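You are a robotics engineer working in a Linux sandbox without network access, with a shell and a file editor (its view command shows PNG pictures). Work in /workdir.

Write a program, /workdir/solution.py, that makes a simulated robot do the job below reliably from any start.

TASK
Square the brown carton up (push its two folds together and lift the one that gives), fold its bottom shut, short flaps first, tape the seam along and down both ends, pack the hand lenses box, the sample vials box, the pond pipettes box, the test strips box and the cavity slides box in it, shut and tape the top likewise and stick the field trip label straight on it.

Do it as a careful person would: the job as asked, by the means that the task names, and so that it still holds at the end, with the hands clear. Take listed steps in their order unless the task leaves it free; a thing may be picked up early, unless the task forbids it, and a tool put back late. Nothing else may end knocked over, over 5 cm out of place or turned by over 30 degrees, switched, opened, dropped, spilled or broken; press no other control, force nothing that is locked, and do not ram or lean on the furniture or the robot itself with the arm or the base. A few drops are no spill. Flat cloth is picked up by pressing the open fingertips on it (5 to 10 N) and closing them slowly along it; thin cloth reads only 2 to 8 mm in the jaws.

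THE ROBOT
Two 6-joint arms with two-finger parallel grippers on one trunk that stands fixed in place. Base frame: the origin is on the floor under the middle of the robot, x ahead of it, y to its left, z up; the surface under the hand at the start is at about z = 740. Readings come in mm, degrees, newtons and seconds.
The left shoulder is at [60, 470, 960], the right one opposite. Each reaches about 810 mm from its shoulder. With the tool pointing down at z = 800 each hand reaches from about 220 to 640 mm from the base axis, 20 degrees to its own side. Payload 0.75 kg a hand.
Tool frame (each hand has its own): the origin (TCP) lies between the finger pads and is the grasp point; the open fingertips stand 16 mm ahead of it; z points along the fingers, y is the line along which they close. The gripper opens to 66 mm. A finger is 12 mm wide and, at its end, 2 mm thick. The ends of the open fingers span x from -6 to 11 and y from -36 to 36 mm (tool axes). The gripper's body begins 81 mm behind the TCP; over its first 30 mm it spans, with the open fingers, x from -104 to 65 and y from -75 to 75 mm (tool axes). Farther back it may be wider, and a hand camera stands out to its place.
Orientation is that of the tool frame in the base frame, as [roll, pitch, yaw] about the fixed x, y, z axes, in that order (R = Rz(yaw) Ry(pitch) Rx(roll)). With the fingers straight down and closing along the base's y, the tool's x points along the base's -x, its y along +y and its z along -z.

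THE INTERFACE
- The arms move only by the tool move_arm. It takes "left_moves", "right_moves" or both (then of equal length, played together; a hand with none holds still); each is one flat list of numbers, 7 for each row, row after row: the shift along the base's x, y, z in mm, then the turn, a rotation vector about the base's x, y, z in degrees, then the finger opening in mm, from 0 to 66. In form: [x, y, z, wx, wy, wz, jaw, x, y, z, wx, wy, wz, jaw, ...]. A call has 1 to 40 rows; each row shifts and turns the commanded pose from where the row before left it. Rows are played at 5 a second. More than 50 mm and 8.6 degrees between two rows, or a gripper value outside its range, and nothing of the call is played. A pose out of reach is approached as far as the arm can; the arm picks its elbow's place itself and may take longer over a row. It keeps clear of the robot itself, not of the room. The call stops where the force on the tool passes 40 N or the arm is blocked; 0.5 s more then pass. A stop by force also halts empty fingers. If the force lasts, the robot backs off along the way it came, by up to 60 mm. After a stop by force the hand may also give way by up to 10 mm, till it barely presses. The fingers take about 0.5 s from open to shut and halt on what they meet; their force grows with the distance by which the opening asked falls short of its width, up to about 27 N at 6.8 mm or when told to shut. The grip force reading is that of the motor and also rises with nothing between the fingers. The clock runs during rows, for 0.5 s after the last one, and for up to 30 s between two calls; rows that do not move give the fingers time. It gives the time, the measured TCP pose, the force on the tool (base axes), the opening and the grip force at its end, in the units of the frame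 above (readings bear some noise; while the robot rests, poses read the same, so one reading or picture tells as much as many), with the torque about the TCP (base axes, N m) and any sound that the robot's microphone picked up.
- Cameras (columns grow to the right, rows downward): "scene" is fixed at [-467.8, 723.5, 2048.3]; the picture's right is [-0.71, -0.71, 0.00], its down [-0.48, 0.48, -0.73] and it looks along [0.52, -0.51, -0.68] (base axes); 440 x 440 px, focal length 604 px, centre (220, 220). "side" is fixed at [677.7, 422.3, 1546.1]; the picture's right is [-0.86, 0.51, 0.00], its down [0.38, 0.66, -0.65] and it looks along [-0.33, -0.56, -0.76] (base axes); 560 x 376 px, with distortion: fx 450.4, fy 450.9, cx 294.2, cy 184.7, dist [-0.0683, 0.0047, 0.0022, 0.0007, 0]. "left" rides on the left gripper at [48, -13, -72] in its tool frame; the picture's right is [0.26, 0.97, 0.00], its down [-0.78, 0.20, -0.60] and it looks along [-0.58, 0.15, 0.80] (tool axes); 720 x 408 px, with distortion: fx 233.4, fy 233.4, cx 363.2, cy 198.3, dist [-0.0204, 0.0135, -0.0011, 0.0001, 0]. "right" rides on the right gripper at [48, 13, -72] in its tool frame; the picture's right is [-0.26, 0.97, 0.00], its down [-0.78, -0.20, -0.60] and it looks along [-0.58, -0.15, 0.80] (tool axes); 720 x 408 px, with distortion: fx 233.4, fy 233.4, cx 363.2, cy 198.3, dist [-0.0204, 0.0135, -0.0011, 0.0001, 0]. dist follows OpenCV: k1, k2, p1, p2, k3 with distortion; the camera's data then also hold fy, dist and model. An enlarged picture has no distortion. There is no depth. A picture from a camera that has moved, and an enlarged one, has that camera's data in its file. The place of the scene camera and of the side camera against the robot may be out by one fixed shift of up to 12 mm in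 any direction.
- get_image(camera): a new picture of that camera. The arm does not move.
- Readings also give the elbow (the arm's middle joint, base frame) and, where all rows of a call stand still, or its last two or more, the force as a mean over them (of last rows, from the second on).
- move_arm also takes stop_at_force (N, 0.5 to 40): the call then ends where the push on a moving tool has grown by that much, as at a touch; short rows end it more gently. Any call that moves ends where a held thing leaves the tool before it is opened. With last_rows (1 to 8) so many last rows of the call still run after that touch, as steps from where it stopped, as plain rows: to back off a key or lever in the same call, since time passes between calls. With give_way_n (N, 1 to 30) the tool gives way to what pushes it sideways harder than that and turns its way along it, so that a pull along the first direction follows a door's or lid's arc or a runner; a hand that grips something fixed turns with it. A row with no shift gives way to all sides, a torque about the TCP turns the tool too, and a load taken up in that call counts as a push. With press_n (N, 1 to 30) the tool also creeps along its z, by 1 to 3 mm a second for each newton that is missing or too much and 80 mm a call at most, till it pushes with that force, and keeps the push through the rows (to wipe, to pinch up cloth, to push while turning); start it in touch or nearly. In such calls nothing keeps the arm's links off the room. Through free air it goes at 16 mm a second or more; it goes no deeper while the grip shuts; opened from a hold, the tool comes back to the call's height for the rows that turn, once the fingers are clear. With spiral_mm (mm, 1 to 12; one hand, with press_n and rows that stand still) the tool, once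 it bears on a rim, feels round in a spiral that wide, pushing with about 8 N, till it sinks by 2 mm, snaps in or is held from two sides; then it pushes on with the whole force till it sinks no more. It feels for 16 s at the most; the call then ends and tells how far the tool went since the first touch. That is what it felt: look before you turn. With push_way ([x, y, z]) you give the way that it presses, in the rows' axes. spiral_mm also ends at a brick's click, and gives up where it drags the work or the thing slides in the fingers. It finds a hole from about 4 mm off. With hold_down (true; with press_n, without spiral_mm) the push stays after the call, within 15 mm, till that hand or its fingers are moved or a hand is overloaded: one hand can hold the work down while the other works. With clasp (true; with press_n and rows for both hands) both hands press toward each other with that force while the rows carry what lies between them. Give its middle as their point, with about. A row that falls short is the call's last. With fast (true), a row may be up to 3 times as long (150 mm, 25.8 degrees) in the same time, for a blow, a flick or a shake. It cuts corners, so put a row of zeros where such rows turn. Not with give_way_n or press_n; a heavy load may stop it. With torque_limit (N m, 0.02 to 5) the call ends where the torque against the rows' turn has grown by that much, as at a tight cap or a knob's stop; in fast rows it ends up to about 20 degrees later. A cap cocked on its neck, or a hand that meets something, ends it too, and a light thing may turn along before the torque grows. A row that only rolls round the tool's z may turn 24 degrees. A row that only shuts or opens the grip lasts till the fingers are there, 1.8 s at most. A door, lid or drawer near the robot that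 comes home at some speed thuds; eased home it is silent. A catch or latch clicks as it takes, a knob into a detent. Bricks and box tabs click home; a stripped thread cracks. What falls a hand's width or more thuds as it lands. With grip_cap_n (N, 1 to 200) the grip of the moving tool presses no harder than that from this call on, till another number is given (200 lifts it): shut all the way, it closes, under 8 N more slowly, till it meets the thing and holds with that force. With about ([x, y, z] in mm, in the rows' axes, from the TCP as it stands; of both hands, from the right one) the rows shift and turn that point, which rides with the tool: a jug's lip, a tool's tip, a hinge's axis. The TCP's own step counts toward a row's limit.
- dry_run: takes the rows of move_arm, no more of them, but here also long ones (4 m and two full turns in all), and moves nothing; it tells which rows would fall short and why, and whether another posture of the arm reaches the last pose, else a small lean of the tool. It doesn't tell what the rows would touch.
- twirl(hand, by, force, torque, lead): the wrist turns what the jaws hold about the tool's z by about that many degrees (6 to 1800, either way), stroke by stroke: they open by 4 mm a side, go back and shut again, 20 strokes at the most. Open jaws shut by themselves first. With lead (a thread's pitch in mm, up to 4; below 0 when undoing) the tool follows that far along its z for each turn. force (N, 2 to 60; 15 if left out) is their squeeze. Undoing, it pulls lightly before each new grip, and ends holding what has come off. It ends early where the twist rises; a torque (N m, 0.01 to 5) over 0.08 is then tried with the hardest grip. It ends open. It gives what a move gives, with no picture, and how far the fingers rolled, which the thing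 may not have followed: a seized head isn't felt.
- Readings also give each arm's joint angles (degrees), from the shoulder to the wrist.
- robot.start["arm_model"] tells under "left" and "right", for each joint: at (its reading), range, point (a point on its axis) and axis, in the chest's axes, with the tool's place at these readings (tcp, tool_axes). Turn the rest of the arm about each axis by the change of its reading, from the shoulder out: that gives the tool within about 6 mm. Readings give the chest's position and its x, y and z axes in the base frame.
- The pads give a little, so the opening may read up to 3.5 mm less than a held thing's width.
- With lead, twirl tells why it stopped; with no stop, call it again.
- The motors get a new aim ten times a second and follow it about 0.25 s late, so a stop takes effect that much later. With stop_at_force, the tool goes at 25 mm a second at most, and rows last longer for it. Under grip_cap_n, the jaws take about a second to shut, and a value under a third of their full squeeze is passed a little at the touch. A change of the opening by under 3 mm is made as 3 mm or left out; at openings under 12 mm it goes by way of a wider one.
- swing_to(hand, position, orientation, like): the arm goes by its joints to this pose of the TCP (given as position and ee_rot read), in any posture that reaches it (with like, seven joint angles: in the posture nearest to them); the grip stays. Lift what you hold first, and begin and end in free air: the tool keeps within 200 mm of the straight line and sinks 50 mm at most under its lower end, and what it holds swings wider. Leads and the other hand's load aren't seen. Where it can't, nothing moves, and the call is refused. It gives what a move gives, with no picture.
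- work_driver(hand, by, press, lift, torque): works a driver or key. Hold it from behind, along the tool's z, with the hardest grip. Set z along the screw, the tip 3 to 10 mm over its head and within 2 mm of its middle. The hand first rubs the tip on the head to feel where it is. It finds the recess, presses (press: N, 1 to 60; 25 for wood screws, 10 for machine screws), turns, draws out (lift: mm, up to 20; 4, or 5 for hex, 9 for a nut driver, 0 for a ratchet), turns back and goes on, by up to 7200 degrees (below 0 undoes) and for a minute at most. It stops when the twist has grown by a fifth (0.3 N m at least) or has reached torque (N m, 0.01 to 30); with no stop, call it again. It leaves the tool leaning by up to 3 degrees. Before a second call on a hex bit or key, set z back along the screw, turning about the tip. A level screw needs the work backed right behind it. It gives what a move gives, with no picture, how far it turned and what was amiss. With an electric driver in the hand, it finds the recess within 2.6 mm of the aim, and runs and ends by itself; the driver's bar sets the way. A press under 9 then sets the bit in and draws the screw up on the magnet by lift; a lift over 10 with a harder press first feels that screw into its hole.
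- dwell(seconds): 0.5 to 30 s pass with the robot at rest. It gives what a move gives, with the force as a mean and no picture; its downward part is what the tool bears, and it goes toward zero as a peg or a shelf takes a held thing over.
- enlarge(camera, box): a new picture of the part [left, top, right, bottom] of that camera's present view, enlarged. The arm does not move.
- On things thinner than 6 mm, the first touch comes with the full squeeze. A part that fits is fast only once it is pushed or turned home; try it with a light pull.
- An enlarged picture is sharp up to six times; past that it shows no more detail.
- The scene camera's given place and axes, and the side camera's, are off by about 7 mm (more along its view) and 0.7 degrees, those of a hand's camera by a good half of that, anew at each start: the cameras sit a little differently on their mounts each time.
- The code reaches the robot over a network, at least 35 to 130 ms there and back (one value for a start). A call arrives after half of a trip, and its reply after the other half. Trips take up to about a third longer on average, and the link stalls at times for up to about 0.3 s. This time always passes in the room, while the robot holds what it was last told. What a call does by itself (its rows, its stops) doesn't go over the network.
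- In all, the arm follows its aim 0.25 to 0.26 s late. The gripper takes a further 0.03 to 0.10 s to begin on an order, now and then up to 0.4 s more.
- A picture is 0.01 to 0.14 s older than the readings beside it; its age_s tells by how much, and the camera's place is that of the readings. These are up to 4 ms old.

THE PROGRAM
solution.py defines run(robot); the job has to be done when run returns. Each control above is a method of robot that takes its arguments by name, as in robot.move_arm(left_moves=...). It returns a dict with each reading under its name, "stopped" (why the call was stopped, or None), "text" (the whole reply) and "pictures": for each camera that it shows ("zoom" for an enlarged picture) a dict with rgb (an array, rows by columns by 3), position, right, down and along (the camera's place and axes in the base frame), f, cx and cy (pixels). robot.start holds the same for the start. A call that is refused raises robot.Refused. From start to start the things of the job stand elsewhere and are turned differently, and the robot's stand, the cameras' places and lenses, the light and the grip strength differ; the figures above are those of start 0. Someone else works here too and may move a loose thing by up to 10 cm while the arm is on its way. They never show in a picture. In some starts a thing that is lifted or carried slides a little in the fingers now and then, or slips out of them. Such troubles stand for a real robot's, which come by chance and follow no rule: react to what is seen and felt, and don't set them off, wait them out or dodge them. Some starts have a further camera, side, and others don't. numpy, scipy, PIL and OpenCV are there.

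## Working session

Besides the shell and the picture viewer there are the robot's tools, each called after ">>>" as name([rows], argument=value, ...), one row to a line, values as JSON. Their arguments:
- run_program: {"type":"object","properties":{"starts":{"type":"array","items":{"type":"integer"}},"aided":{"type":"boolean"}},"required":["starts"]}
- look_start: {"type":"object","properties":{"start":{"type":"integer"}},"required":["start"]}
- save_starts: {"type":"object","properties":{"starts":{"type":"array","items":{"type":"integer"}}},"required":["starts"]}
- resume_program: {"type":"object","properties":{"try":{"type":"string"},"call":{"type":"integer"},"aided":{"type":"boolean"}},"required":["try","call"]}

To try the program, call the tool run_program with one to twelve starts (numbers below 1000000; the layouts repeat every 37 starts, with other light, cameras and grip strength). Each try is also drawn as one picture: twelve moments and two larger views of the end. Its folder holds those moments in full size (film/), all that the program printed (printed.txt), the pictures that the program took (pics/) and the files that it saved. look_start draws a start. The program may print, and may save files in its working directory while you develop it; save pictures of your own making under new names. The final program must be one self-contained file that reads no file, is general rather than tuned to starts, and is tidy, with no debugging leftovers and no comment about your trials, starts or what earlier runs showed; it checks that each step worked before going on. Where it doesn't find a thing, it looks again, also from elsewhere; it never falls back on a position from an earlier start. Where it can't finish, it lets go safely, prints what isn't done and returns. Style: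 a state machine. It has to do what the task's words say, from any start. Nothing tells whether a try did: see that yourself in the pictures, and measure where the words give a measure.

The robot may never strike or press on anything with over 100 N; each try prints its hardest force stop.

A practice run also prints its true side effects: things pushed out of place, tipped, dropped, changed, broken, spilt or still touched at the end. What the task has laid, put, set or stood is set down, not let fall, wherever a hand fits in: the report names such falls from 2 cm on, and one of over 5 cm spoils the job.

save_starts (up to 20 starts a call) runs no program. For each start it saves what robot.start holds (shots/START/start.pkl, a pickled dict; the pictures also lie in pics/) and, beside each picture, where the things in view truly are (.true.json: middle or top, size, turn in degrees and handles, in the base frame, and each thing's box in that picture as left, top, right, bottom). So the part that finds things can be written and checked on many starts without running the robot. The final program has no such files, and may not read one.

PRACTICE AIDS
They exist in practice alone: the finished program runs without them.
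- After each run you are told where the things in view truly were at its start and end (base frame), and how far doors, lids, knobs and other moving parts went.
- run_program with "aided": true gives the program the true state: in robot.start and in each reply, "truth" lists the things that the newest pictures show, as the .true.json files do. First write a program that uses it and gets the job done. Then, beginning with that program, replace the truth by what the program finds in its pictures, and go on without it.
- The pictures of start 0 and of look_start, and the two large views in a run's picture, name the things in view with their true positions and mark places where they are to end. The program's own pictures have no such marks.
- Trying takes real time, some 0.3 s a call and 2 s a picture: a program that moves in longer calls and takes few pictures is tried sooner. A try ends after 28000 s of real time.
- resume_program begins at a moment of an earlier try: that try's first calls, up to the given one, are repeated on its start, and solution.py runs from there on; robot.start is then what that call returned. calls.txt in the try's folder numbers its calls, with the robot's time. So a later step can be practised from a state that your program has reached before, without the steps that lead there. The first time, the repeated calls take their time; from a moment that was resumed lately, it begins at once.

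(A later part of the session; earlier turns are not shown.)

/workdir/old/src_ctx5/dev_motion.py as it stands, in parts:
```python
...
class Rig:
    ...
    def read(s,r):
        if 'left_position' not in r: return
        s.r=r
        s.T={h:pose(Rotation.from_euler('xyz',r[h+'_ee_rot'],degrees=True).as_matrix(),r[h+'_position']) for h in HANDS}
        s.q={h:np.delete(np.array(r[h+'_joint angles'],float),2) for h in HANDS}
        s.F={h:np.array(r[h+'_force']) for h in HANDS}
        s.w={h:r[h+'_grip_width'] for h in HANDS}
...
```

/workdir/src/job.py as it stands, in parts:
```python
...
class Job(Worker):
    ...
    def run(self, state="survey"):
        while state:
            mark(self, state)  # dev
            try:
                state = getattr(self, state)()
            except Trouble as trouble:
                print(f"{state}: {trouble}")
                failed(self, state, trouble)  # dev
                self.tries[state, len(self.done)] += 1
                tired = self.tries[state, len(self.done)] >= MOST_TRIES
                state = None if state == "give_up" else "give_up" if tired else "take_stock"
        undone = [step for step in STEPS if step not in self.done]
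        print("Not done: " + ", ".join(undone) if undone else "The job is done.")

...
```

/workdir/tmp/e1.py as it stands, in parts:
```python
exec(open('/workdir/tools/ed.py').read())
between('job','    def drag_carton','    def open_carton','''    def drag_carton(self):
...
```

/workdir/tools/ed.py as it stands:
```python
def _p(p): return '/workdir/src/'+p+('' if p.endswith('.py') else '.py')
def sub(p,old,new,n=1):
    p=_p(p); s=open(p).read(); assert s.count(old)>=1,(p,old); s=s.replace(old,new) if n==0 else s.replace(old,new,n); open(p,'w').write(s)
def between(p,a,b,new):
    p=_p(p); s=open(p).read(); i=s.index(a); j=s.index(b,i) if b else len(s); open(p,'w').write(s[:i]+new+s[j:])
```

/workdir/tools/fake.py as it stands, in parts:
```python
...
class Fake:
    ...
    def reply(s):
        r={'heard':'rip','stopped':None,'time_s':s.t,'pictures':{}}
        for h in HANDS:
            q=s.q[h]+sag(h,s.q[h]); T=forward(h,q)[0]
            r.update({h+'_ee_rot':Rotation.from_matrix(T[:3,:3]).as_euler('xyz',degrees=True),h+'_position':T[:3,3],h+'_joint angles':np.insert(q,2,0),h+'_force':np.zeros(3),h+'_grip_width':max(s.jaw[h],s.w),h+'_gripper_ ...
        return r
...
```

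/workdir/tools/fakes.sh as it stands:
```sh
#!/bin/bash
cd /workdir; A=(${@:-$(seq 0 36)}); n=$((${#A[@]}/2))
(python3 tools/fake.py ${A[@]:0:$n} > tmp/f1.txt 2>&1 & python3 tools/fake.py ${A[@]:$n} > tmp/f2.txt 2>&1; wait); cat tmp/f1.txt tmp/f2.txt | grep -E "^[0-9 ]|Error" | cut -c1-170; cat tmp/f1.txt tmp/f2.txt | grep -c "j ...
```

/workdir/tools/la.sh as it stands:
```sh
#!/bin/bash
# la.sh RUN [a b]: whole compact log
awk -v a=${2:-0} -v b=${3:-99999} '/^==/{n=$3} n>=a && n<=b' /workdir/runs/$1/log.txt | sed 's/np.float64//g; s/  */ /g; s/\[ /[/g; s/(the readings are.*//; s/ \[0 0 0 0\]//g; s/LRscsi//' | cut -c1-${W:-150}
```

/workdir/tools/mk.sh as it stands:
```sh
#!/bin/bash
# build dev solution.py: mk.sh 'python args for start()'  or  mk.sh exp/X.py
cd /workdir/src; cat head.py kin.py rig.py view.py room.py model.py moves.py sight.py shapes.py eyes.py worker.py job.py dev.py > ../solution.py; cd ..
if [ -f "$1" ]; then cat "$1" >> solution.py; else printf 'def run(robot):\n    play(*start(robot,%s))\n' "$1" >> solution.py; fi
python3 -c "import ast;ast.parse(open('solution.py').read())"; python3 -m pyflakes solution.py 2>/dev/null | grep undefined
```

```bash
cd /workdir; for p in "92 60" "84 42" "91 487"; do set -- $p; echo "#### $1"; grep -B7 -A14 "TROUBLE [a-z_]* $2 " runs/144_start$1/log.txt | sed 's/  */ /g' | cut -c1-190; done; tools/la.sh 144_start92 790 850 | cut -c1-220
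```

```text
#### 92
 test strips #38 Lsc 69 0.96 d0.8 [ 290.6 187.6 753. -128.7] | err [-0.1 -1. 0. -0. ] 
 pick test strips [-0.2 1.2 -1.9]
 held #45 L 65 0.96 d1.7 [0.1 0.8 3.4 0. 0. 0. ] | true [1.3 0. 3.2] 1
 put test strips [-0.9 -0.1 -2.9]
 test strips #52 Lsc 44 1.00 d1.0 [285.2 229.6 753. 133.2] | err [-0.3 -0.9 0. -0.1] 
 hand lenses #55 Lsc 83 0.99 d0.9 [336.2 88.2 756. 0.2] | err [ 0.9 -0.6 0. 0.9] 
 pick hand lenses [ 6.8 -0.6 4.4]
!! TROUBLE clear_site 60 the hand lenses box is not in the jaws
 PEEK 61 Bt=0 Bw=178 Fb=0 Ft=0 Lb=0 Lt=0 Lw=2
== take_stock 61 t0
 C #69 LRsc 311 0.95 d0.7 ly [ 436.9 -199.3 -52.5 1.8] [0 0 0 0] | err [ 1.8 1.3 0. -0.2] [0 0 0 0] 
 C #74 LRsc 385 0.91 d0.8 ly [ 437.4 -199.9 -52.2 2. ] [0 0 0 0] | err [2. 0.6 0.3 0. ] [0 0 0 0] 
 hand lenses #78 Lsc 0 0.00 d20.0 NONE | true [259. 131.4 756. ] -7.68 0
 lookout hand lenses box left
 hand lenses #81 LscLsc 71 0.95 d1.2 [258.7 129.6 756. -7.2] | err [-0.3 -1.8 0. 0.5] 
 sample vials #83 Lsc 62 1.00 d1.5 [474.9 81.3 757. 60.4] | err [ 0.6 -1.3 0. 0.1] 
 pond pipette #85 Lsc 31 0.60 d2.3 [395.5 228.1 754. 66.4] | err [-3. 1.9 0. -2. ] 
 test strips #87 Lsc 0 0.00 d20.0 NONE | true [285.4 230.6 753. ] 133.32 0
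 lookout test strips box left
 test strips #90 LscLsc 67 0.91 d1.2 [284.9 231. 753. 133.5] | err [-0.6 0.4 0. 0.2] 
 cavity slide #92 Lsc 68 0.99 d1.3 [526.9 204.3 751. 94.8] | err [ 1.3 1.4 0. -0.5] 
== clear_site 92 t0
#### 84
 field trip l #32 LRLRLR 534 0.50 d0.6 [589.1 -46.6 812. -93.6] | err [-4.9 -3.6 -3. 0.4] 
 mat [ 344. -254.8 -0.1 739.6] 1636 0.73 [586, 677, 679, 808, 889, 890, 1636, 1636, 1636]
 gauge -0.25 [-4.8 -1.2 0. ]
 fixed scene [-0.1 -2. -2. -2.1 2.5 6.6] 1148 0.87 [1.4 2.3 0.8 1.7 0.8 1.6]
== clear_site 35 t0
 cavity slide #38 Lsc 46 0.88 d1.0 [397.6 138. 751. 86.4] | err [-16.1 -41.5 0. -0.3] 
 pick cavity slides [-0.1 1.2 -1.9]
!! TROUBLE clear_site 42 the cavity slides box is not in the jaws
 PEEK 43 Bb=0 Lb=0 Lt=0 Lw=2 Rb=-0 Rw=2
== take_stock 43 t0
 C #50 Rsc 286 0.98 d1.0 ly [ 379.6 -293.8 -90.1 2.7] [0 0 0 0] | err [-1.3 -0.6 -0. 0.7] [0 0 0 0] 
 C #55 LRsc 417 0.94 d0.7 ly [ 380.2 -295.5 -89.7 0.3] [0 0 0 0] | err [-0.5 -2.2 0.5 -1.7] [0 0 0 0] 
 hand lenses #58 sc 0 0.00 d20.0 NONE | true [256. 21.2 756. ] 109.75 0
 lookout hand lenses box left
 hand lenses #61 scLsc 168 0.90 d1.1 [254.5 22.6 756. 109.7] | err [-1.5 1.4 0. -0.1] 
 sample vials #63 Lsc 68 0.93 d1.3 [ 489.5 160. 757. -101.2] | err [-2.1 0.8 0. 0. ] 
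 pond pipette #64 sc 12 0.60 d4.7 NONE | true [242.1 261.3 754. ] 31.75 0
 lookout pond pipettes box left
 pond pipette #67 scLsc 118 0.97 d1.0 [239.1 263.3 754. 31.3] | err [-2.9 2. 0. -0.4] 
 test strips #69 Lsc 71 0.81 d1.6 [478.6 48.4 753. 128.5] | err [-1.6 1.1 0. 0.7] 
 cavity slide #71 Lsc 45 1.00 d1.9 [411.9 198.7 751. 86.8] | err [-6.9 6.2 0. 0.1] 
== clear_site 71 t0
#### 91
 C #478 LRsc 211 0.79 d0.8 up [ 349.1 -147.9 -90.7 88.2] [-29 -50 -31 -37] | err [ 0.3 -2.2 0.3 0.9] [-28 -48 -28 -38] 
 shows test strips 0.0 0.73 0.79
 PEEK 479 Bb=90 Bt=-28 Bw=93 Ft=-48 Lb=90 Lt=-28 Lw=87 Rt=-38 hand[-38.6 0.2 -69. ]t0 samp[ 29.4 -0.7 -69. ]t7 pond[ 1.4 -3.2 -39. ]t1 test[-52.4 -14.1 -40. ]t0
== pack_boxes 479 t0
 relay 2.5 6
 cavity slide #483 Lsc 52 0.64 d0.9 [312.2 348.5 751. 157.3] | err [-26. 29.9 0. -0.9] 
 pick cavity slides [-1.5 -0.2 -2.2]
!! TROUBLE pack_boxes 487 the cavity slides box is not in the jaws
 PEEK 488 Bt=-28 Lb=90 Lt=-28 Lw=87 Rb=90 Rt=-38 Rw=87 hand[-38.6 0.2 -69. ]t0 samp[ 29.4 -0.7 -69. ]t7 pond[ 1.4 -3.2 -39. ]t1 test[-52.4 -14.1 -40. ]t0
== take_stock 488 t0
 C #494 Lsc 45 0.19 d2.5 NONE | true [ 348.6 -145.5 -91.1 87.3] [-28 -48 -31 -38] 
 lookout carton right
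 C #498 LscLRsc 430 0.83 d1.0 up [ 348.5 -148.4 -90.8 87.8] [-28 -51 -32 -34] | err [-0.2 -2.9 0.2 0.5] [-28 -48 -28 -38] 
 C #503 LRsc 312 0.76 d0.9 up [ 351.6 -148.9 -91.1 87.4] [-29 -51 -30 -34] | err [ 3.1 -3.2 -0.1 0.1] [-28 -48 -28 -38] 
 cavity slide #507 Lsc 58 0.94 d0.9 [350.8 303.7 751. 157.9] | err [-0.4 -1. 0. -0.3] 
== splay_flaps 507 t0
== pack_boxes 507 t0
 relay 2.5 8
 cavity slide #510 Lsc 79 0.96 d0.9 [352. 303.9 751. 158. ] | err [ 0.8 -0.8 0. -0.2] 
 pick cavity slides [-1. 0.8 -1.9]
 held #516 L 57 0.89 d2.1 [0.5 0.4 3. 0. 0. 0. ] | true [-0.9 1.1 3.2] 1
 put cavity slides [-1.2 0.6 -1.1]
== fold_near_flap 799 t0
800 t1159 l p[247.8 21.3 885.1] e[-1.4 -3.6 2.4] F[2. -3. 4.] w44.0 left hand out of reach, approached as far as the arm can=row 25 (row 25: the arm w
 pinch left 2.3
 PEEK 806 Bb=90 Bt=74 Fb=90 Ft=-49 Lb=90 Lt=109 Lw=88 Rt=109 hand[-40. -1.4 -69. ]t0 samp[30. -0.3 -69. ]t2 pond[-1. -3.3 -39. ]t2 test[-49. -15.4 -40
 C #811 LRsc 257 0.88 d0.9 up [363.1 -143.8 -91.5 88.4] [73 -41 81 86] | err [2.4 -0.2 -0. -0.1] [74 -48 88 89] 
== fold_far_flap 811 t0
 pinch right 2.8
== check_flaps 825 t1214
 C #828 LRsc 206 0.84 d1.0 up [360.9 -139.1 -91.1 88.4] [90 74 83 90] | err [0.4 3. 0.2 -0.1] [73 73 89 89] 
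 proud 20.09
!! TROUBLE check_flaps 828 the flaps do not lie flat
 PEEK 829 Bb=90 Bt=73 Bw=92 Fb=90 Ft=73 Lt=89 Lw=88 Rt=89 hand[-35.1 2.8 -70. ]t0 samp[35.9 4.5 -69. ]t0 pond[4. -0.3 -38. ]t4 test[-43.8 -11.4 -40. ]
== take_stock 829 t0
 C #837 Lsc 113 0.79 d2.1 NONE | true [360.8 -142.6 -91.3 88.5] [41 38 83 87] 
 lookout carton right
 C #841 LscLRsc 374 0.83 d1.0 up [359.5 -141.5 -91.6 86.3] [40 37 87 55] | err [-1.4 1.4 -0.4 -2.2] [41 38 87 87] 
 C #846 LRsc 309 0.68 d0.9 up [365.7 -139.4 -91. 88.3] [34 40 93 70] | err [4.9 3.6 0.2 -0.2] [41 38 87 87] 
== fold_near_flap 848 t1246
 pinch left 2.4
 PEEK 854 Bb=90 Bt=77 Bw=92 Fb=90 Ft=38 Lb=90 Lt=88 Lw=88 hand[-34.4 -0. -70. ]t0 samp[36.6 0.6 -69. ]t0 pond[4.7 -4.1 -38. ]t4 test[-43.1 -14.3 -40. 
 C #856 Lsc 117 0.77 d2.0 up [365.4 -141. -91.6 87.6] [77 53 89 88] | err [3.2 2.6 -0.1 -0.9] [77 38 88 88] 
```

```bash
cd /workdir; cat src/head.py src/main.py src/rig.py; tools/fakes.sh 2>&1 | tail -8
```

```text
"""Sets up a carton, packs five boxes in it, tapes it shut and labels it."""
import collections
import contextlib
import itertools
import re

import cv2


def run(robot):
    rig = Rig(robot)
    Job(rig, Eyes(rig)).run()


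HANDS = ("left", "right")
OPEN, SHUT = 66.0, 0.0
TIP = 16.0
TABLE = 740.0
LONGEST_ROW = 47.0, 8.2
FRICTION = vec(0.14, 0.75, 0.35, 0.22, 0.2, 0.17)


class Trouble(Exception):
    """A step has not worked."""


class Arm:
    """One arm: what its motors read, and where it truly is once its offsets are known."""

    def __init__(self, hand, reply):
        self.hand = hand
        self.offsets = np.zeros(6)
        self.mount = np.eye(4)
        self.jaw = OPEN
        self.update(reply)
        self.restart()

    def update(self, reply):
        turn = Rotation.from_euler("xyz", reply[self.hand + "_ee_rot"], degrees=True).as_matrix()
        self.read = pose(turn, reply[self.hand + "_position"])
        rough = np.delete(np.array(reply[self.hand + "_joint angles"], float), 2)
        fine = nearest_posture(self.hand, self.read, rough)
        self.read_joints = fine if fine is not None and np.abs(fine - rough).max() < 0.3 else rough
        self.force = np.array(reply[self.hand + "_force"], float)
        self.width = reply[self.hand + "_grip_width"]
        self.squeeze = reply[self.hand + "_gripper_force"]

    def restart(self):
        """Takes the place where the arm stands as its command."""
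        self.lead = np.zeros(6)
        self.aim = self.read_joints.copy()
        self.sent = self.aim - sag(self.hand, self.aim)
        self.told = forward(self.hand, self.sent)[0]

    def row_to(self, q):
        """The row that takes the command to these joint angles, rounded as the robot rounds it."""
        T = forward(self.hand, q)[0]
        shift, turn = (T - self.told)[:3, 3].round(1), rotvec(T[:3, :3] @ self.told[:3, :3].T).round(2)
        self.sent, self.told = q, pose(from_rotvec(turn) @ self.told[:3, :3], self.told[:3, 3] + shift)
        return [*shift.tolist(), *turn.tolist(), self.jaw]

    @property
    def joints(self):
        return self.read_joints + self.offsets

    @property
    def pose(self):
        return forward(self.hand, self.joints)[0]

    @property
    def goal_joints(self):
        return self.aim + self.offsets

    @property
    def goal(self):
        return forward(self.hand, self.goal_joints)[0]


class Rig:
    """The robot, moved in true poses."""

    def __init__(self, robot):
        self.robot = robot
        self.arms = {hand: Arm(hand, robot.start) for hand in HANDS}
        self.left, self.right = self.arms["left"], self.arms["right"]
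        self.sounds, self.adrift = [], set()

    def call(self, name, **arguments):
        try:
            reply = getattr(self.robot, name)(**arguments)
        except self.robot.Refused as refusal:
            raise Trouble(f"a call was refused: {refusal}") from None
        if "left_position" in reply:
            for arm in self.arms.values():
                arm.update(reply)
        self.sounds += re.findall("[a-z]+", str(reply.get("heard", "")))
        return reply

    def play(self, tracks, **options):
        """Plays lists of joint angles, as the motors count them; it bears with rows that fall a little short."""
        arms, rows = [self.arms[hand] for hand in tracks], []
        last = np.array([arm.sent for arm in arms])
        for ends in map(np.array, zip(*tracks.values())):
            gaps = [gap(forward(hand, a)[0], forward(hand, b)[0]) for hand, a, b in zip(tracks, last, ends)]
            rows += list(np.linspace(last, ends, 2 + int(np.max(np.array(gaps) / LONGEST_ROW)))[1:])
            last = ends
        moves = {arm.hand + "_moves": [arm.row_to(row[k]) for row in rows] for k, arm in enumerate(arms)}
        played, lacking = 0, 0.0
        while played < len(rows):
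            reply = self.call("move_arm", **{key: sum(part[played:played + 40], []) for key, part in moves.items()}, **options)
            why = next((str(value) for key, value in reply.items() if "out of reach" in key), "")
            short = re.search(r"row (\d+).*short by ([\d.]+) mm and ([\d.]+) degrees", why)
            if why or reply["stopped"]:
                lacking += max(float(short[2]), 2 * float(short[3]), 1.0) if short and not reply["stopped"] else np.inf
                self.adrift.update(tracks)
            if lacking > 8:
                for arm in arms:
                    arm.restart()
                raise Trouble(f"a move fell short: {reply['stopped'] or why}")
            played += int(short[1]) if short else 40

    def drive(self, tracks, hold=0, **options):
        """Plays lists of true joint angles, each joint commanded ahead by what its friction costs."""
        sent = {}
        for hand, track in tracks.items():
            arm, rows = self.arms[hand], []
            last = arm.goal_joints
            for q in track + [track[-1]] * hold:
                arm.lead = np.clip(arm.lead + 2 * (q - last), -FRICTION, FRICTION)
                arm.aim, last = q - arm.offsets, q
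                rows.append(arm.aim - sag(hand, q) + arm.lead)
            sent[hand] = rows
        self.play(sent, **options)

    def renew(self, hand):
        """Gives a hand in free air its command anew, since a move that falls short leaves that known only roughly."""
        arm = self.arms[hand]
        self.adrift.discard(hand)
        angles = Rotation.from_matrix(arm.told[:3, :3]).as_euler("xyz", degrees=True)
        self.call("swing_to", hand=hand, position=arm.told[:3, 3].tolist(), orientation=angles.tolist(),
                  like=np.insert(arm.sent, 2, 0).tolist())

    def move(self, left=None, right=None, step=30.0, turn=6.0, jaw=None, hold=0, **options):
        """Straight moves through a pose or a list of poses for each hand, in steps of so many mm and degrees a row."""
        paths = {hand: [p] if isinstance(p, np.ndarray) else list(p)
                 for hand, p in zip(HANDS, (left, right)) if p is not None}
        for hand, opening in (jaw or {}).items():
            self.arms[hand].jaw = float(opening)
            paths.setdefault(hand, [self.arms[hand].goal])
        tracks = {hand: [self.arms[hand].goal_joints] for hand in paths}
        at = {hand: self.arms[hand].goal for hand in paths}
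        for leg in range(max(len(path) for path in paths.values())):
            to = {hand: path[min(leg, len(path) - 1)] for hand, path in paths.items()}
            gaps = np.array([gap(at[hand], to[hand]) for hand in paths]) / (step, turn)
            count = max(1, int(np.ceil(gaps.max() - 1e-6)))
            for hand, track in tracks.items():
                for k in range(1, count + 1):
                    q = nearest_posture(hand, blend(at[hand], to[hand], k / count), track[-1])
                    if q is None or np.any(q < JOINT_LOW - 3) or np.any(q > JOINT_HIGH + 3):
                        raise Trouble(f"the {hand} arm cannot reach {to[hand][:3, 3].round()}")
                    track.append(q)
            at = to
        self.drive({hand: track[1:] for hand, track in tracks.items()}, hold, **options)

    def sweep(self, ways, hold=0):
        """Moves arms by their joints through lists of true postures."""
        tracks = {hand: [self.arms[hand].goal_joints] for hand in ways}
        for ends in zip(*ways.values()):
            count = 1.0
            for (hand, track), end in zip(tracks.items(), ends):
                poses = [forward(hand, q)[0] for q in np.linspace(track[-1], end, 13)]
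                gaps = np.array([gap(A, B) for A, B in zip(poses, poses[1:])]) / (38.0, 6.5)
                count = max(count, 12 * gaps.max(), np.abs(end - track[-1]).max() / 9.0)
            for track, end in zip(tracks.values(), ends):
                track += list(np.linspace(track[-1], end, int(np.ceil(count)) + 1)[1:])
        self.drive({hand: track[1:] for hand, track in tracks.items()}, hold)

    def settle(self, *hands, tries=2, within=1.0):
        """Works off what the hands still lack of their goals."""
        for _ in range(tries):
            tracks = {}
            for hand in hands:
                arm = self.arms[hand]
                distance = gap(arm.pose, arm.goal)[0]
                if distance > 20:
                    arm.restart()
                    raise Trouble(f"something holds the {hand} hand up")
                if distance > within:
                    lack = np.clip(arm.goal_joints - arm.joints, -1.5, 1.5)
                    arm.lead = arm.lead + lack
                    tracks[hand] = [arm.sent + lack]
            if not tracks:
                return
            self.play(tracks)

    def grip(self, hand, opening, rows=3, **options):
        arm = self.arms[hand]
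        arm.jaw = float(opening)
        self.play({hand: [arm.sent] * rows}, **options)
        return arm.width

    def look(self, camera, box=None):
        if box is None:
            picture = self.call("get_image", camera=camera)["pictures"][camera]
        else:
            picture = self.call("enlarge", camera=camera, box=[int(v) for v in box])["pictures"]["zoom"]
        return View(picture, self.arms.get(camera))
7 pulled hand lenses [491.9  90.5]
37
```

```bash
cd /workdir; cat > tmp/e.py <<'EOF'
exec(open('/workdir/tools/ed.py').read())
sub('rig','''        self.force = np.array(reply[self.hand + "_force"], float)
''','''        self.force = np.array(reply[self.hand + "_force"], float)  # dev
''')
sub('rig','''        self.squeeze = reply[self.hand + "_gripper_force"]
''','''        self.squeeze = reply[self.hand + "_gripper_force"]  # dev
''')
sub('job','''            except Trouble as trouble:
                print(f"{state}: {trouble}")''','''            except (Trouble, ValueError, IndexError, ArithmeticError, cv2.error) as trouble:
                print(f"{state}: {trouble}")''')
EOF
python3 tmp/e.py; grep -n "\.force\b\|\.squeeze" src/*.py; grep -n "def failed" -A8 src/dev.py; tools/mk.sh "halt=8,peek=1"; grep -n "def start" -A25 src/dev.py
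```

```text
src/dev.py:22:            if not s.quiet or r['stopped'] or extra: log(s.n,'t%.0f'%r['time_s'],*[f"{h[0]} p{a.pose[:3,3]} e{a.pose[:3,3]-a.goal[:3,3]} F{a.force.round()} w{a.width}" for h in hs for a in [s.arms[h]]],r['stopped'] or '',*extra)
src/dev.py:110:        log('   BOX',job.rig.n,'w',a.width,'e',a.pose[:3,3]-pick[:3,3],'F',a.force,'q',a.joints,*(['in tool',apply(inverse(a.pose),t['centre']),t['yaw'],t['tilt']] if t else []))
src/rig.py:32:        self.force = np.array(reply[self.hand + "_force"], float)  # dev
src/rig.py:34:        self.squeeze = reply[self.hand + "_gripper_force"]  # dev
116:def failed(job,state,trouble):
117-    log('!! TROUBLE',state,job.rig.n,trouble); peek(job,560,True)
118-    if DEV.get('halt') is not None and sum(job.tries.values())>=DEV['halt']: raise Stop
119-def mark(job,state):
120-    g,e=job.rig,job.eyes; log('==',state,g.n,'t%.0f'%g.reply.get('time_s',0))
121-    if g.n==DEV.get('loaded'): return
122-    pickle.dump(dict(arms={h:dict(a.__dict__) for h,a in g.arms.items()},n=g.n,truth=g.truth,state=state,job={k:v for k,v in job.__dict__.items() if k not in('rig','eyes','carton')},carton=job.carton and dict(job.carton.__dict__),
123-        eyes=dict(casts=e.casts,fixes=e.fixes,gauge=e.gauge),lenses={c:{**flat(v),'rgb':None} for c,v in e.lenses.items()}),open(f'state_{g.n}.pkl','wb'))
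124-    if state==DEV.get('stop'): raise Stop
125:def start(robot,run=None,n=None,state=None,quiet=True,**dev):
126-    DEV.update(dev); os.makedirs('pics',exist_ok=True); g=DevRig(robot); g.quiet=quiet; e=DevEyes(g); job=Job(g,e)
127-    if dev.get('noside'): e.lenses.pop('side',None)
128-    if run:
129-        d=pickle.load(open(f'/workdir/runs/{run}/state_{n}.pkl','rb')); g.n=DEV['loaded']=n; g.truth=d['truth']
130-        for h in HANDS: g.arms[h].__dict__.update(d['arms'][h])
131-        job.__dict__.update(d['job']); job.tries.clear(); job.carton=ascarton(d['carton']); e.__dict__.update(d['eyes']); e.lenses={c:asview(v) for c,v in d['lenses'].items()}; state=state or d['state']
132-    return job,state or 'survey'
133-def play(job,state):
134-    try: job.run(state)
135-    except Stop: pass
```

>>> run_program(starts=[111,113,114,116,118,123], aided=true)

```text
start 111: the program ran to its end; ended at 1340 s after 928 calls; force stops 0; side effects: none; picture: runs/145_start111/film.png
truly, at the start (base frame, mm): brown carton middle [408.0, -200.0, 743.0], turned -93.0 degrees; hand lenses box middle [578.0, 85.0, 756.0], turned 77.0 degrees; brown carton inside top [368.0, -198.0, 815.0], turned -93.0 degrees; sample vials box middle [414.0, 18.0, 757.0], turned 75.0 degrees; pond pipettes box middle [253.0, 156.0, 754.0], turned 160.0 degrees; test strips box middle [377.0, 167.0, 753.0], turned 95.0 degrees; cavity slides box middle [273.0, 33.0, 751.0], turned 64.0 degrees; field trip label middle [548.0, -129.0, 815.0], turned -90.0 degrees; brown carton back top flap middle [482.0, -344.0, 752.0], turned to 0.0 degrees (shut 90.0, open 0.0); brown carton back wall middle [401.0, -340.0, 752.0], turned to 178.0 degrees (shut 90.0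, open 0.0); brown carton front top flap middle [489.0, -205.0, 743.0], turned to 0.0 degrees (shut 90.0, open 0.0); brown carton left top flap middle [487.0, -169.0, 750.0], turned to 0.0 degrees (shut 90.0, open 0.0); brown carton left wall middle [410.0, -165.0, 750.0], turned to 2.0 degrees (shut 90.0, open 0.0); brown carton back bottom flap middle [319.0, -336.0, 752.0], turned to 0.0 degrees (shut 90.0, open 0.0); brown carton front bottom flap middle [327.0, -196.0, 743.0], turned to 0.0 degrees (shut 90.0, open 0.0); brown carton left bottom flap middle [332.0, -161.0, 750.0], turned to 0.0 degrees (shut 90.0, open 0.0)
truly, at the end (base frame, mm): brown carton middle [439.0, -157.0, 789.0], turned -98.0 degrees; hand lenses box middle [373.0, -115.0, 764.0], turned 173.0 degrees; sample vials box middle [362.0, -184.0, 765.0], turned 174.0 degrees; pond pipettes box middle [358.0, -146.0, 796.0], turned 171.0 degrees; test strips box middle [357.0, -99.0, 794.0], turned 172.0 degrees; cavity slides box middle [343.0, -201.0, 794.0], turned -9.0 degrees; field trip label middle [401.0, -153.0, 837.0], turned -7.0 degrees; red tape gun middle [434.0, -593.0, 769.0], turned 19.0 degrees; brown carton right top flap middle [357.0, -221.0, 831.0], turned to 89.8 degrees (shut 90.0, open 0.0); brown carton right wall middle [353.0, -256.0, 789.0], turned to 87.2 degrees (shut 90.0, open 0.0); brown carton back top flap middle [332.0, -149.0, 834.0], turned to 90.1 degrees (shut 90.0, open 0.0); brown carton front top flap middle [404.0, -152.0, 835.0], turned to 90.1 degrees (shut 90.0, open 0.0); brown carton right bottom flap middle [357.0, -221.0, 747.0], turned to 89.7 degrees (shut 90.0, open 0.0)
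truly, parts that move: brown carton back top flap turns from 90 (shut) to 0 (open) degrees: 0 at the start, -66 to 90.3 on the way, 90.1 at the end; brown carton back wall turns from 90 (shut) to 0 (open) degrees: 178 at the start, 45 to 178 on the way, 92.8 at the end; brown carton front top flap turns from 90 (shut) to 0 (open) degrees: 0 at the start, -94.8 to 90.1 on the way, 90.1 at the end; brown carton left top flap turns from 90 (shut) to 0 (open) degrees: 0 at the start, -56 to 109.1 on the way, 89.8 at the end; brown carton left wall turns from 90 (shut) to 0 (open) degrees: 2 at the start, 2 to 135 on the way, 87.2 at the end; brown carton back bottom flap turns from 90 (shut) to 0 (open) degrees: 0 at the start, -7.5 to 90 on the way, 90 at the end; brown carton front bottom flap turns from 90 (shut) to 0 (open) degrees: 0 at the start, -4.6 to 90.4 on the way, 90 at the end; brown carton left bottom flap turns from 90 (shut) to 0 (open) degrees: 0 at the start, 0 to 103.8 on the way, 89.7 at the end
fetch_gun: a move fell short: stopped in row 5 (right hand): the held thing left the tool; the commanded pose is now the measured one
The job is done.

start 113: the program ran to its end; ended at 1231 s after 936 calls; force stops 0; side effects: none; picture: runs/145_start113/film.png
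truly, at the start (base frame, mm): brown carton middle [264.0, -189.0, 743.0], turned -91.0 degrees; hand lenses box middle [535.0, -9.0, 756.0], turned 53.0 degrees; brown carton inside top [224.0, -188.0, 815.0], turned -91.0 degrees; sample vials box middle [540.0, 93.0, 757.0], turned -178.0 degrees; pond pipettes box middle [365.0, 236.0, 754.0], turned -177.0 degrees; test strips box middle [292.0, 42.0, 753.0], turned -160.0 degrees; cavity slides box middle [390.0, 66.0, 751.0], turned 79.0 degrees; field trip label middle [581.0, -153.0, 815.0], turned -95.0 degrees; brown carton back top flap middle [343.0, -330.0, 752.0], turned to 0.0 degrees (shut 90.0, open 0.0); brown carton back wall middle [262.0, -329.0, 752.0], turned to 178.0 degrees (shut 90.0, open 0.0); brown carton front top flap middle [345.0, -190.0, 743.0], turned to 0.0 degrees (shut 90.0, open 0.0); brown carton left top flap middle [342.0, -154.0, 750.0], turned to 0.0 degrees (shut 90.0, open 0.0); brown carton left wall middle [264.0, -154.0, 750.0], turned to 2.0 degrees (shut 90.0, open 0.0); brown carton back bottom flap middle [181.0, -328.0, 752.0], turned to 0.0 degrees (shut 90.0, open 0.0); brown carton front bottom flap middle [182.0, -188.0, 743.0], turned to 0.0 degrees (shut 90.0, open 0.0); brown carton left bottom flap middle [187.0, -153.0, 750.0], turned to 0.0 degrees (shut 90.0, open 0.0)
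truly, at the end (base frame, mm): brown carton middle [443.0, -150.0, 789.0], turned -92.0 degrees; hand lenses box middle [377.0, -109.0, 765.0], turned 177.0 degrees; brown carton inside top [371.0, -147.0, 749.0], turned -92.0 degrees; sample vials box middle [371.0, -186.0, 765.0], turned 179.0 degrees; pond pipettes box middle [370.0, -149.0, 792.0], turned 178.0 degrees; test strips box middle [362.0, -97.0, 794.0], turned 178.0 degrees; cavity slides box middle [352.0, -204.0, 794.0], turned 177.0 degrees; field trip label middle [402.0, -151.0, 836.0], turned -2.0 degrees; red tape gun middle [441.0, -606.0, 769.0], turned 5.0 degrees; brown carton right top flap middle [366.0, -221.0, 831.0], turned to 89.9 degrees (shut 90.0, open 0.0); brown carton right wall middle [366.0, -257.0, 789.0], turned to 87.2 degrees (shut 90.0, open 0.0); brown carton back top flap middle [335.0, -152.0, 834.0], turned to 90.2 degrees (shut 90.0, open 0.0); brown carton front top flap middle [407.0, -148.0, 834.0], turned to 90.3 degrees (shut 90.0, open 0.0); brown carton back wall middle [299.0, -150.0, 789.0], turned to 92.8 degrees (shut 90.0, open 0.0)
truly, parts that move: brown carton back top flap turns from 90 (shut) to 0 (open) degrees: 0 at the start, -75.1 to 90.3 on the way, 90.2 at the end; brown carton back wall turns from 90 (shut) to 0 (open) degrees: 178 at the start, 45 to 178 on the way, 92.8 at the end; brown carton front top flap turns from 90 (shut) to 0 (open) degrees: 0 at the start, -96.9 to 90.4 on the way, 90.3 at the end; brown carton left top flap turns from 90 (shut) to 0 (open) degrees: 0 at the start, -59.4 to 108.8 on the way, 89.9 at the end; brown carton left wall turns from 90 (shut) to 0 (open) degrees: 2 at the start, 2 to 135 on the way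, 87.2 at the end; brown carton back bottom flap turns from 90 (shut) to 0 (open) degrees: 0 at the start, -10.4 to 90.2 on the way, 90 at the end; brown carton front bottom flap turns from 90 (shut) to 0 (open) degrees: 0 at the start, -6.1 to 90.4 on the way, 90 at the end; brown carton left bottom flap turns from 90 (shut) to 0 (open) degrees: 0 at the start, 0 to 103.7 on the way, 89.7 at the end
clear_site: a move fell short: stopped in row 6 (left hand): the held thing left the tool; the commanded pose is now the measured one
clear_site: a move fell short: stopped in row 6 (left hand): the held thing left the tool; the commanded pose is now the measured one
The job is done.

start 114: the program ran to its end; ended at 1206 s after 820 calls; force stops 0; side effects: none; picture: runs/145_start114/film.png
truly, at the start (base frame, mm): brown carton middle [352.0, -262.0, 743.0], turned -100.0 degrees; hand lenses box middle [301.0, 65.0, 756.0], turned 169.0 degrees; brown carton inside top [313.0, -256.0, 815.0], turned -100.0 degrees; sample vials box middle [374.0, -25.0, 757.0], turned -18.0 degrees; pond pipettes box middle [400.0, 89.0, 754.0], turned -89.0 degrees; test strips box middle [520.0, 184.0, 753.0], turned 179.0 degrees; cavity slides box middle [500.0, 89.0, 751.0], turned 158.0 degrees; field trip label middle [635.0, -134.0, 815.0], turned -106.0 degrees; brown carton back wall middle [328.0, -400.0, 752.0], turned to 178.0 degrees (shut 90.0, open 0.0); brown carton back top flap middle [408.0, -414.0, 752.0], turned to 0.0 degrees (shut 90.0, open 0.0); brown carton left wall middle [358.0, -228.0, 750.0], turned to 2.0 degrees (shut 90.0, open 0.0); brown carton back bottom flap middle [248.0, -386.0, 752.0], turned to 0.0 degrees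 (shut 90.0, open 0.0); brown carton front top flap middle [432.0, -276.0, 743.0], turned to 0.0 degrees (shut 90.0, open 0.0); brown carton left top flap middle [434.0, -241.0, 750.0], turned to 0.0 degrees (shut 90.0, open 0.0); brown carton front bottom flap middle [272.0, -248.0, 743.0], turned to 0.0 degrees (shut 90.0, open 0.0); brown carton left bottom flap middle [281.0, -215.0, 750.0], turned to 0.0 degrees (shut 90.0, open 0.0)
truly, at the end (base frame, mm): brown carton middle [429.0, -161.0, 789.0], turned -95.0 degrees; hand lenses box middle [364.0, -120.0, 764.0], turned 174.0 degrees; sample vials box middle [356.0, -189.0, 765.0], turned 175.0 degrees; pond pipettes box middle [355.0, -153.0, 796.0], turned 172.0 degrees; test strips box middle [354.0, -104.0, 794.0], turned 174.0 degrees; cavity slides box middle [337.0, -206.0, 794.0], turned 174.0 degrees; field trip label middle [387.0, -157.0, 837.0], turned -5.0 degrees; brown carton right top flap middle [349.0, -228.0, 831.0], turned to 90.0 degrees (shut 90.0, open 0.0); brown carton right wall middle [347.0, -264.0, 789.0], turned to 87.3 degrees (shut 90.0, open 0.0); red tape gun middle [487.0, -626.0, 769.0], turned 11.0 degrees; brown carton back top flap middle [321.0, -157.0, 834.0], turned to 90.2 degrees (shut 90.0, open 0.0); brown carton front top flap middle [393.0, -157.0, 834.0], turned to 90.3 degrees (shut 90.0, open 0.0)
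truly, parts that move: brown carton back wall turns from 90 (shut) to 0 (open) degrees: 178 at the start, 45 to 178 on the way, 92.7 at the end; brown carton back top flap turns from 90 (shut) to 0 (open) degrees: 0 at the start, -74.5 to 90.3 on the way, 90.2 at the end; brown carton left wall turns from 90 (shut) to 0 (open) degrees: 2 at the start, 2 to 135 on the way, 87.3 at the end; brown carton back bottom flap turns from 90 (shut) to 0 (open) degrees: 0 at the start, -9 to 90.3 on the way, 90 at the end; brown carton front top flap turns from 90 (shut) to 0 (open) degrees: 0 at the start, -98.2 to 90.4 on the way, 90.3 at the end; brown carton left top flap turns from 90 (shut) to 0 (open) degrees: 0 at the start, -58.3 to 108.7 on the way, 90 at the end; brown carton front bottom flap turns from 90 (shut) to 0 (open) degrees: 0 at the start, -5.9 to 90.3 on the way, 90 at the end; brown carton left bottom flap turns from 90 (shut) to 0 (open) degrees: 0 at the start, 0 to 106.2 on the way, 89.7 at the end
The job is done.

start 116: the program ran to its end; ended at 1291 s after 919 calls; force stops 0; side effects: none; picture: runs/145_start116/film.png
truly, at the start (base frame, mm): brown carton middle [284.0, -173.0, 743.0], turned -95.0 degrees; hand lenses box middle [285.0, 153.0, 756.0], turned -177.0 degrees; brown carton inside top [245.0, -170.0, 815.0], turned -95.0 degrees; sample vials box middle [513.0, 109.0, 757.0], turned 143.0 degrees; pond pipettes box middle [389.0, 139.0, 754.0], turned 65.0 degrees; test strips box middle [267.0, 290.0, 753.0], turned 147.0 degrees; cavity slides box middle [290.0, 66.0, 751.0], turned 153.0 degrees; field trip label middle [511.0, -57.0, 815.0], turned -87.0 degrees; brown carton left wall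 middle [287.0, -138.0, 750.0], turned to 2.0 degrees (shut 90.0, open 0.0); brown carton left top flap middle [364.0, -145.0, 750.0], turned to 0.0 degrees (shut 90.0, open 0.0); brown carton front top flap middle [365.0, -180.0, 743.0], turned to 0.0 degrees (shut 90.0, open 0.0); brown carton left bottom flap middle [210.0, -132.0, 750.0], turned to 0.0 degrees (shut 90.0, open 0.0); brown carton front bottom flap middle [203.0, -167.0, 743.0], turned to 0.0 degrees (shut 90.0, open 0.0); brown carton back wall middle [273.0, -313.0, 752.0], turned to 178.0 degrees (shut 90.0, open 0.0); brown carton back top flap middle [354.0, -319.0, 752.0], turned to 0.0 degrees (shut 90.0, open 0.0); brown carton back bottom flap middle [192.0, -306.0, 752.0], turned to 0.0 degrees (shut 90.0, open 0.0)
truly, at the end (base frame, mm): brown carton middle [422.0, -150.0, 789.0], turned -92.0 degrees; hand lenses box middle [350.0, -111.0, 765.0], turned -3.0 degrees; brown carton inside top [350.0, -147.0, 749.0], turned -92.0 degrees; sample vials box middle [349.0, -181.0, 765.0], turned 178.0 degrees; pond pipettes box middle [347.0, -156.0, 796.0], turned 5.0 degrees; test strips box middle [330.0, -93.0, 794.0], turned 8.0 degrees; cavity slides box middle [325.0, -203.0, 794.0], turned 7.0 degrees; field trip label middle [382.0, -151.0, 837.0], turned -2.0 degrees; red tape gun middle [394.0, -556.0, 769.0], turned -2.0 degrees; brown carton right top flap middle [346.0, -221.0, 831.0], turned to 89.8 degrees (shut 90.0, open 0.0); brown carton right wall middle [346.0, -257.0, 789.0], turned to 87.3 degrees (shut 90.0, open 0.0); brown carton back top flap middle [314.0, -152.0, 834.0], turned to 90.1 degrees (shut 90.0, open 0.0); brown carton front top flap middle [386.0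, -148.0, 835.0], turned to 90.0 degrees (shut 90.0, open 0.0)
truly, parts that move: brown carton left wall turns from 90 (shut) to 0 (open) degrees: 2 at the start, 2 to 135 on the way, 87.3 at the end; brown carton left top flap turns from 90 (shut) to 0 (open) degrees: 0 at the start, -60.5 to 108.6 on the way, 89.8 at the end; brown carton front top flap turns from 90 (shut) to 0 (open) degrees: 0 at the start, -95.4 to 90 on the way, 90 at the end; brown carton left bottom flap turns from 90 (shut) to 0 (open) degrees: 0 at the start, 0 to 103.8 on the way, 89.7 at the end; brown carton front bottom flap turns from 90 (shut) to 0 (open) degrees: 0 at the start, -3.8 to 90.3 on the way, 90 at the end; brown carton back wall turns from 90 (shut) to 0 (open) degrees: 178 at the start, 45 to 178 on the way, 92.7 at the end; brown carton back top flap turns from 90 (shut) to 0 (open) degrees: 0 at the start, -77.2 to 90.3 on the way, 90.1 at the end; brown carton back bottom flap turns from 90 (shut) to 0 (open) degrees: 0 at the start, -8.3 to 90.1 on the way, 90 at the end
pack_boxes: the fingers have landed on the hand lenses box
pack_boxes: the right hand cannot take the sample vials box
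The job is done.

start 118: the program ran to its end; ended at 1177 s after 827 calls; force stops 0; side effects: none; picture: runs/145_start118/film.png
truly, at the start (base frame, mm): brown carton middle [408.0, -100.0, 743.0], turned -104.0 degrees; hand lenses box middle [546.0, 43.0, 756.0], turned -86.0 degrees; brown carton inside top [370.0, -91.0, 815.0], turned -104.0 degrees; sample vials box middle [409.0, 133.0, 757.0], turned -12.0 degrees; pond pipettes box middle [219.0, 67.0, 755.0], turned -99.0 degrees; test strips box middle [285.0, 196.0, 753.0], turned 101.0 degrees; cavity slides box middle [420.0, 255.0, 751.0], turned -62.0 degrees; field trip label middle [632.0, 59.0, 815.0], turned -104.0 degrees; brown carton back bottom flap middle [296.0, -217.0, 752.0], turned to 0.0 degrees (shut 90.0, open 0.0); brown carton front bottom flap middle [329.0, -81.0, 743.0], turned to 0.0 degrees (shut 90.0, open 0.0); brown carton left bottom flap middle [342.0, -48.0, 750.0], turned to 0.0 degrees (shut 90.0, open 0.0); brown carton back wall middle [375.0, -236.0, 752.0], turned to 178.0 degrees (shut 90.0, open 0.0); brown carton right bottom flap middle [291.0, -252.0, 746.0], turned to -0.0 degrees (shut 90.0, open 0.0); brown carton left wall middle [417.0, -66.0, 750.0], turned to 2.0 degrees (shut 90.0, open 0.0); brown carton right wall middle [366.0, -271.0, 746.0], turned to 2.0 degrees (shut 90.0, open 0.0); brown carton back top flap middle [454.0, -256.0, 752.0], turned to 0.0 degrees (shut 90.0, open 0.0)
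truly, at the end (base frame, mm): brown carton middle [442.0, -158.0, 789.0], turned -93.0 degrees; hand lenses box middle [374.0, -125.0, 764.0], turned 176.0 degrees; brown carton inside top [370.0, -154.0, 749.0], turned -93.0 degrees; sample vials box middle [369.0, -192.0, 765.0], turned 176.0 degrees; pond pipettes box middle [366.0, -160.0, 796.0], turned 178.0 degrees; test strips box middle [356.0, -114.0, 795.0], turned 178.0 degrees; cavity slides box middle [352.0, -209.0, 794.0], turned 177.0 degrees; field trip label middle [334.0, -154.0, 836.0], turned 178.0 degrees; red tape gun middle [411.0, -490.0, 769.0], turned 22.0 degrees; brown carton right top flap middle [365.0, -228.0, 831.0], turned to 89.9 degrees (shut 90.0, open 0.0); brown carton right wall middle [364.0, -264.0, 789.0], turned to 87.6 degrees (shut 90.0, open 0.0); brown carton back top flap middle [334.0, -158.0, 834.0], turned to 90.3 degrees (shut 90.0, open 0.0); brown carton front top flap middle [406.0, -156.0, 834.0], turned to 90.2 degrees (shut 90.0, open 0.0); brown carton right bottom flap middle [365.0, -228.0, 747.0], turned to 89.7 degrees (shut 90.0, open 0.0)
truly, parts that move: brown carton back bottom flap turns from 90 (shut) to 0 (open) degrees: 0 at the start, -8.6 to 90.2 on the way, 90 at the end; brown carton front bottom flap turns from 90 (shut) to 0 (open) degrees: 0 at the start, -3.4 to 90.4 on the way, 90 at the end; brown carton left bottom flap turns from 90 (shut) to 0 (open) degrees: 0 at the start, 0 to 105.4 on the way, 89.7 at the end; brown carton back wall turns from 90 (shut) to 0 (open) degrees: 178 at the start, 45 to 178 on the way, 92.4 at the end; brown carton right bottom flap turns from 90 (shut) to 0 (open) degrees: -0 at the start, -0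 to 108.4 on the way, 89.7 at the end; brown carton left wall turns from 90 (shut) to 0 (open) degrees: 2 at the start, 2 to 135 on the way, 87.6 at the end; brown carton right wall turns from 90 (shut) to 0 (open) degrees: 2 at the start, 2 to 135 on the way, 87.6 at the end; brown carton back top flap turns from 90 (shut) to 0 (open) degrees: 0 at the start, -75.2 to 90.3 on the way, 90.3 at the end
The job is done.

start 123: the program ran to its end; ended at 1887 s after 1453 calls; force stops 0; side effects: pond gun is still touched; pond box back top is still touched; picture: runs/145_start123/film.png
truly, at the start (base frame, mm): brown carton middle [397.0, -173.0, 743.0], turned -74.0 degrees; hand lenses box middle [373.0, 65.0, 756.0], turned 18.0 degrees; brown carton inside top [359.0, -184.0, 815.0], turned -74.0 degrees; sample vials box middle [575.0, 70.0, 757.0], turned 123.0 degrees; pond pipettes box middle [431.0, 216.0, 754.0], turned 109.0 degrees; test strips box middle [524.0, 245.0, 753.0], turned 51.0 degrees; cavity slides box middle [332.0, 171.0, 751.0], turned -12.0 degrees; field trip label middle [650.0, -77.0, 815.0], turned -91.0 degrees; brown carton left wall middle [388.0, -139.0, 750.0], turned to 2.0 degrees (shut 90.0, open 0.0); brown carton back wall middle [436.0, -307.0, 752.0], turned to 178.0 degrees (shut 90.0, open 0.0); brown carton front bottom flap middle [319.0, -195.0, 743.0], turned to 0.0 degrees (shut 90.0, open 0.0); brown carton left bottom flap middle [313.0, -161.0, 750.0], turned to 0.0 degrees (shut 90.0, open 0.0); brown carton back bottom flap middle [358.0, -330.0, 752.0], turned to 0.0 degrees (shut 90.0, open 0.0); brown carton front top flap middle [475.0, -150.0, 743.0], turned to 0.0 degrees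 (shut 90.0, open 0.0); brown carton left top flap middle [462.0, -118.0, 750.0], turned to 0.0 degrees (shut 90.0, open 0.0); brown carton back top flap middle [514.0, -285.0, 752.0], turned to 0.0 degrees (shut 90.0, open 0.0)
truly, at the end (base frame, mm): brown carton middle [444.0, -148.0, 789.0], turned -93.0 degrees; hand lenses box middle [382.0, -109.0, 764.0], turned 176.0 degrees; brown carton inside top [373.0, -144.0, 749.0], turned -93.0 degrees; sample vials box middle [374.0, -180.0, 765.0], turned 176.0 degrees; pond pipettes box middle [370.0, -145.0, 796.0], turned 174.0 degrees; test strips box middle [360.0, -94.0, 794.0], turned 176.0 degrees; cavity slides box middle [356.0, -199.0, 794.0], turned 176.0 degrees; field trip label middle [650.0, -77.0, 815.0], turned -91.0 degrees; brown carton back top flap middle [336.0, -148.0, 834.0], turned to 90.3 degrees (shut 90.0, open 0.0); brown carton back wall middle [301.0, -146.0, 789.0], turned to 92.8 degrees (shut 90.0, open 0.0); brown carton left top flap middle [378.0, -76.0, 831.0], turned to 90.0 degrees (shut 90.0, open 0.0); brown carton front top flap middle [409.0, -146.0, 834.0], turned to 90.1 degrees (shut 90.0, open 0.0); brown carton left wall middle [378.0, -40.0, 789.0], turned to 87.2 degrees (shut 90.0, open 0.0); brown carton back bottom flap middle [336.0, -148.0, 743.0], turned to 90.0 degrees (shut 90.0, open 0.0); brown carton left bottom flap middle [378.0, -76.0, 747.0], turned to 89.7 degrees (shut 90.0, open 0.0); red tape gun middle [377.0, -40.0, 998.0], turned 86.0 degrees
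truly, parts that move: brown carton left wall turns from 90 (shut) to 0 (open) degrees: 2 at the start, 2 to 135 on the way, 87.2 at the end; brown carton back wall turns from 90 (shut) to 0 (open) degrees: 178 at the start, 45 to 178 on the way, 92.8 at the end; brown carton front bottom flap turns from 90 (shut) to 0 (open) degrees: 0 at the start, -4.5 to 90.4 on the way, 90 at the end; brown carton left bottom flap turns from 90 (shut) to 0 (open) degrees: 0 at the start, 0 to 105.2 on the way, 89.7 at the end; brown carton back bottom flap turns from 90 (shut) to 0 (open) degrees: 0 at the start, -6.3 to 90.1 on the way, 90 at the end; brown carton front top flap turns from 90 (shut) to 0 (open) degrees: 0 at the start, -95.5 to 90.1 on the way, 90.1 at the end; brown carton left top flap turns from 90 (shut) to 0 (open) degrees: 0 at the start, -57.9 to 109.1 on the way, 90 at the end; brown carton back top flap turns from 90 (shut) to 0 (open) degrees: 0 at the start, -74.1 to 90.4 on the way, 90.3 at the end
check_tape: there is no tape on the seam
check_tape: there is no tape on the seam
pack_boxes: a move fell short: stopped in row 6 (left hand): the held thing left the tool; the commanded pose is now the measured one
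tape_seam: a move fell short: row 17 (row 17: the arm would meet the robot's body; short by 10.0 mm and 1.0 degrees)
tape_seam: a move fell short: row 17 (row 17: the arm would meet the robot's body; short by 10.0 mm and 1.0 degrees)
tape_seam: a move fell short: row 17 (row 17: the arm would meet the robot's body; short by 10.0 mm and 1.0 degrees)
tape_seam: a move fell short: row 16 (row 16: the arm would meet the robot's body; short by 12.0 mm and 1.0 degrees)
```

```bash
cd /workdir; grep "==\|TROUBLE\|   tape \|relay" runs/145_start123/log.txt | cut -c1-170 | sed -n 1,200p | awk '{printf "%s; ", $0} /TROUBLE|tape [0-9]/{print ""}' | sed 's/== //g; s/ t[0-9]*;/;/g'
```

```text
survey 0; clear_site 38; drag_carton 94; open_carton 120; stand_bottom_up 144; brace_carton 162; fold_short_flaps 177; fold_near_flap 202; fold_far_flap 215; check_flaps 229; fetch_gun 233; tape_left_wall 260; tape_seam 288; tape_right_wall 296; put_gun_back 317; check_tape 326; 
   tape 21 39 46 48 49 49 49 50 52 54 56 53 50 52 32 31 31 0 0 18 18 18 18 18 18 18 38 44 48 46 48 53 51; 
!! TROUBLE check_tape 336 there is no tape on the seam; 
take_stock 337; hold_flaps 370; check_flaps 375; fetch_gun 378; tape_left_wall 405; tape_seam 433; tape_right_wall 441; put_gun_back 462; check_tape 471; 
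   tape 30 39 43 45 47 48 46 43 44 62 75 75 68 32 33 33 32 0 0 19 18 17 16 16 16 16 40 40 50 62 51 54 55; 
!! TROUBLE check_tape 481 there is no tape on the seam; 
take_stock 482; hold_flaps 515; check_flaps 520; fetch_gun 523; tape_left_wall 550; tape_seam 578; tape_right_wall 586; put_gun_back 607; check_tape 616; 
   tape 27 31 34 64 68 76 75 76 75 75 75 75 74 67 34 32 31 40 40 27 25 25 24 23 23 22 46 55 58 57 57 59 60; 
turn_upright 626; splay_flaps 647; pack_boxes 673;    relay 0 0; bring_back 673; take_stock 691; splay_flaps 723; pack_boxes 723;    relay 2.5 8; pack_boxes 766;    relay 2.5 10; pack_boxes 812;    relay 5 7; pack_boxes 857;    relay 5 6; pack_boxes 901;    relay 2.5 12; !! TROUBLE pack_boxes 910 a move fell short: stopped in row 6 (left hand): the held thing left the tool; the commanded pose is now the measured one; 
take_stock 911; splay_flaps 930; pack_boxes 930;    relay 2.5 10; pack_boxes 974; fold_short_flaps 975; fold_near_flap 1000; fold_far_flap 1013; check_flaps 1027; fetch_gun 1031; tape_left_wall 1058; tape_seam 1086; !! TROUBLE tape_seam 1087 a move fell short: row 17 (row 17: the arm would meet the robot's body; short by 10.0 mm and 1.0 degrees); 
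take_stock 1088; recover_gun 1111; take_stock 1114; hold_flaps 1132; check_flaps 1137; fetch_gun 1140; tape_left_wall 1166; tape_seam 1195; !! TROUBLE tape_seam 1196 a move fell short: row 17 (row 17: the arm would meet the robot's body; short by 10.0 mm and 1.0 degrees); 
take_stock 1197; recover_gun 1225; take_stock 1228; hold_flaps 1241; check_flaps 1246; fetch_gun 1249; tape_left_wall 1276; tape_seam 1304; !! TROUBLE tape_seam 1305 a move fell short: row 17 (row 17: the arm would meet the robot's body; short by 10.0 mm and 1.0 degrees); 
take_stock 1306; recover_gun 1334; take_stock 1337; bring_back 1350; take_stock 1368; hold_flaps 1388; check_flaps 1393; fetch_gun 1396; tape_left_wall 1423; tape_seam 1451; !! TROUBLE tape_seam 1452 a move fell short: row 16 (row 16: the arm would meet the robot's body; short by 12.0 mm and 1.0 degrees); 
```

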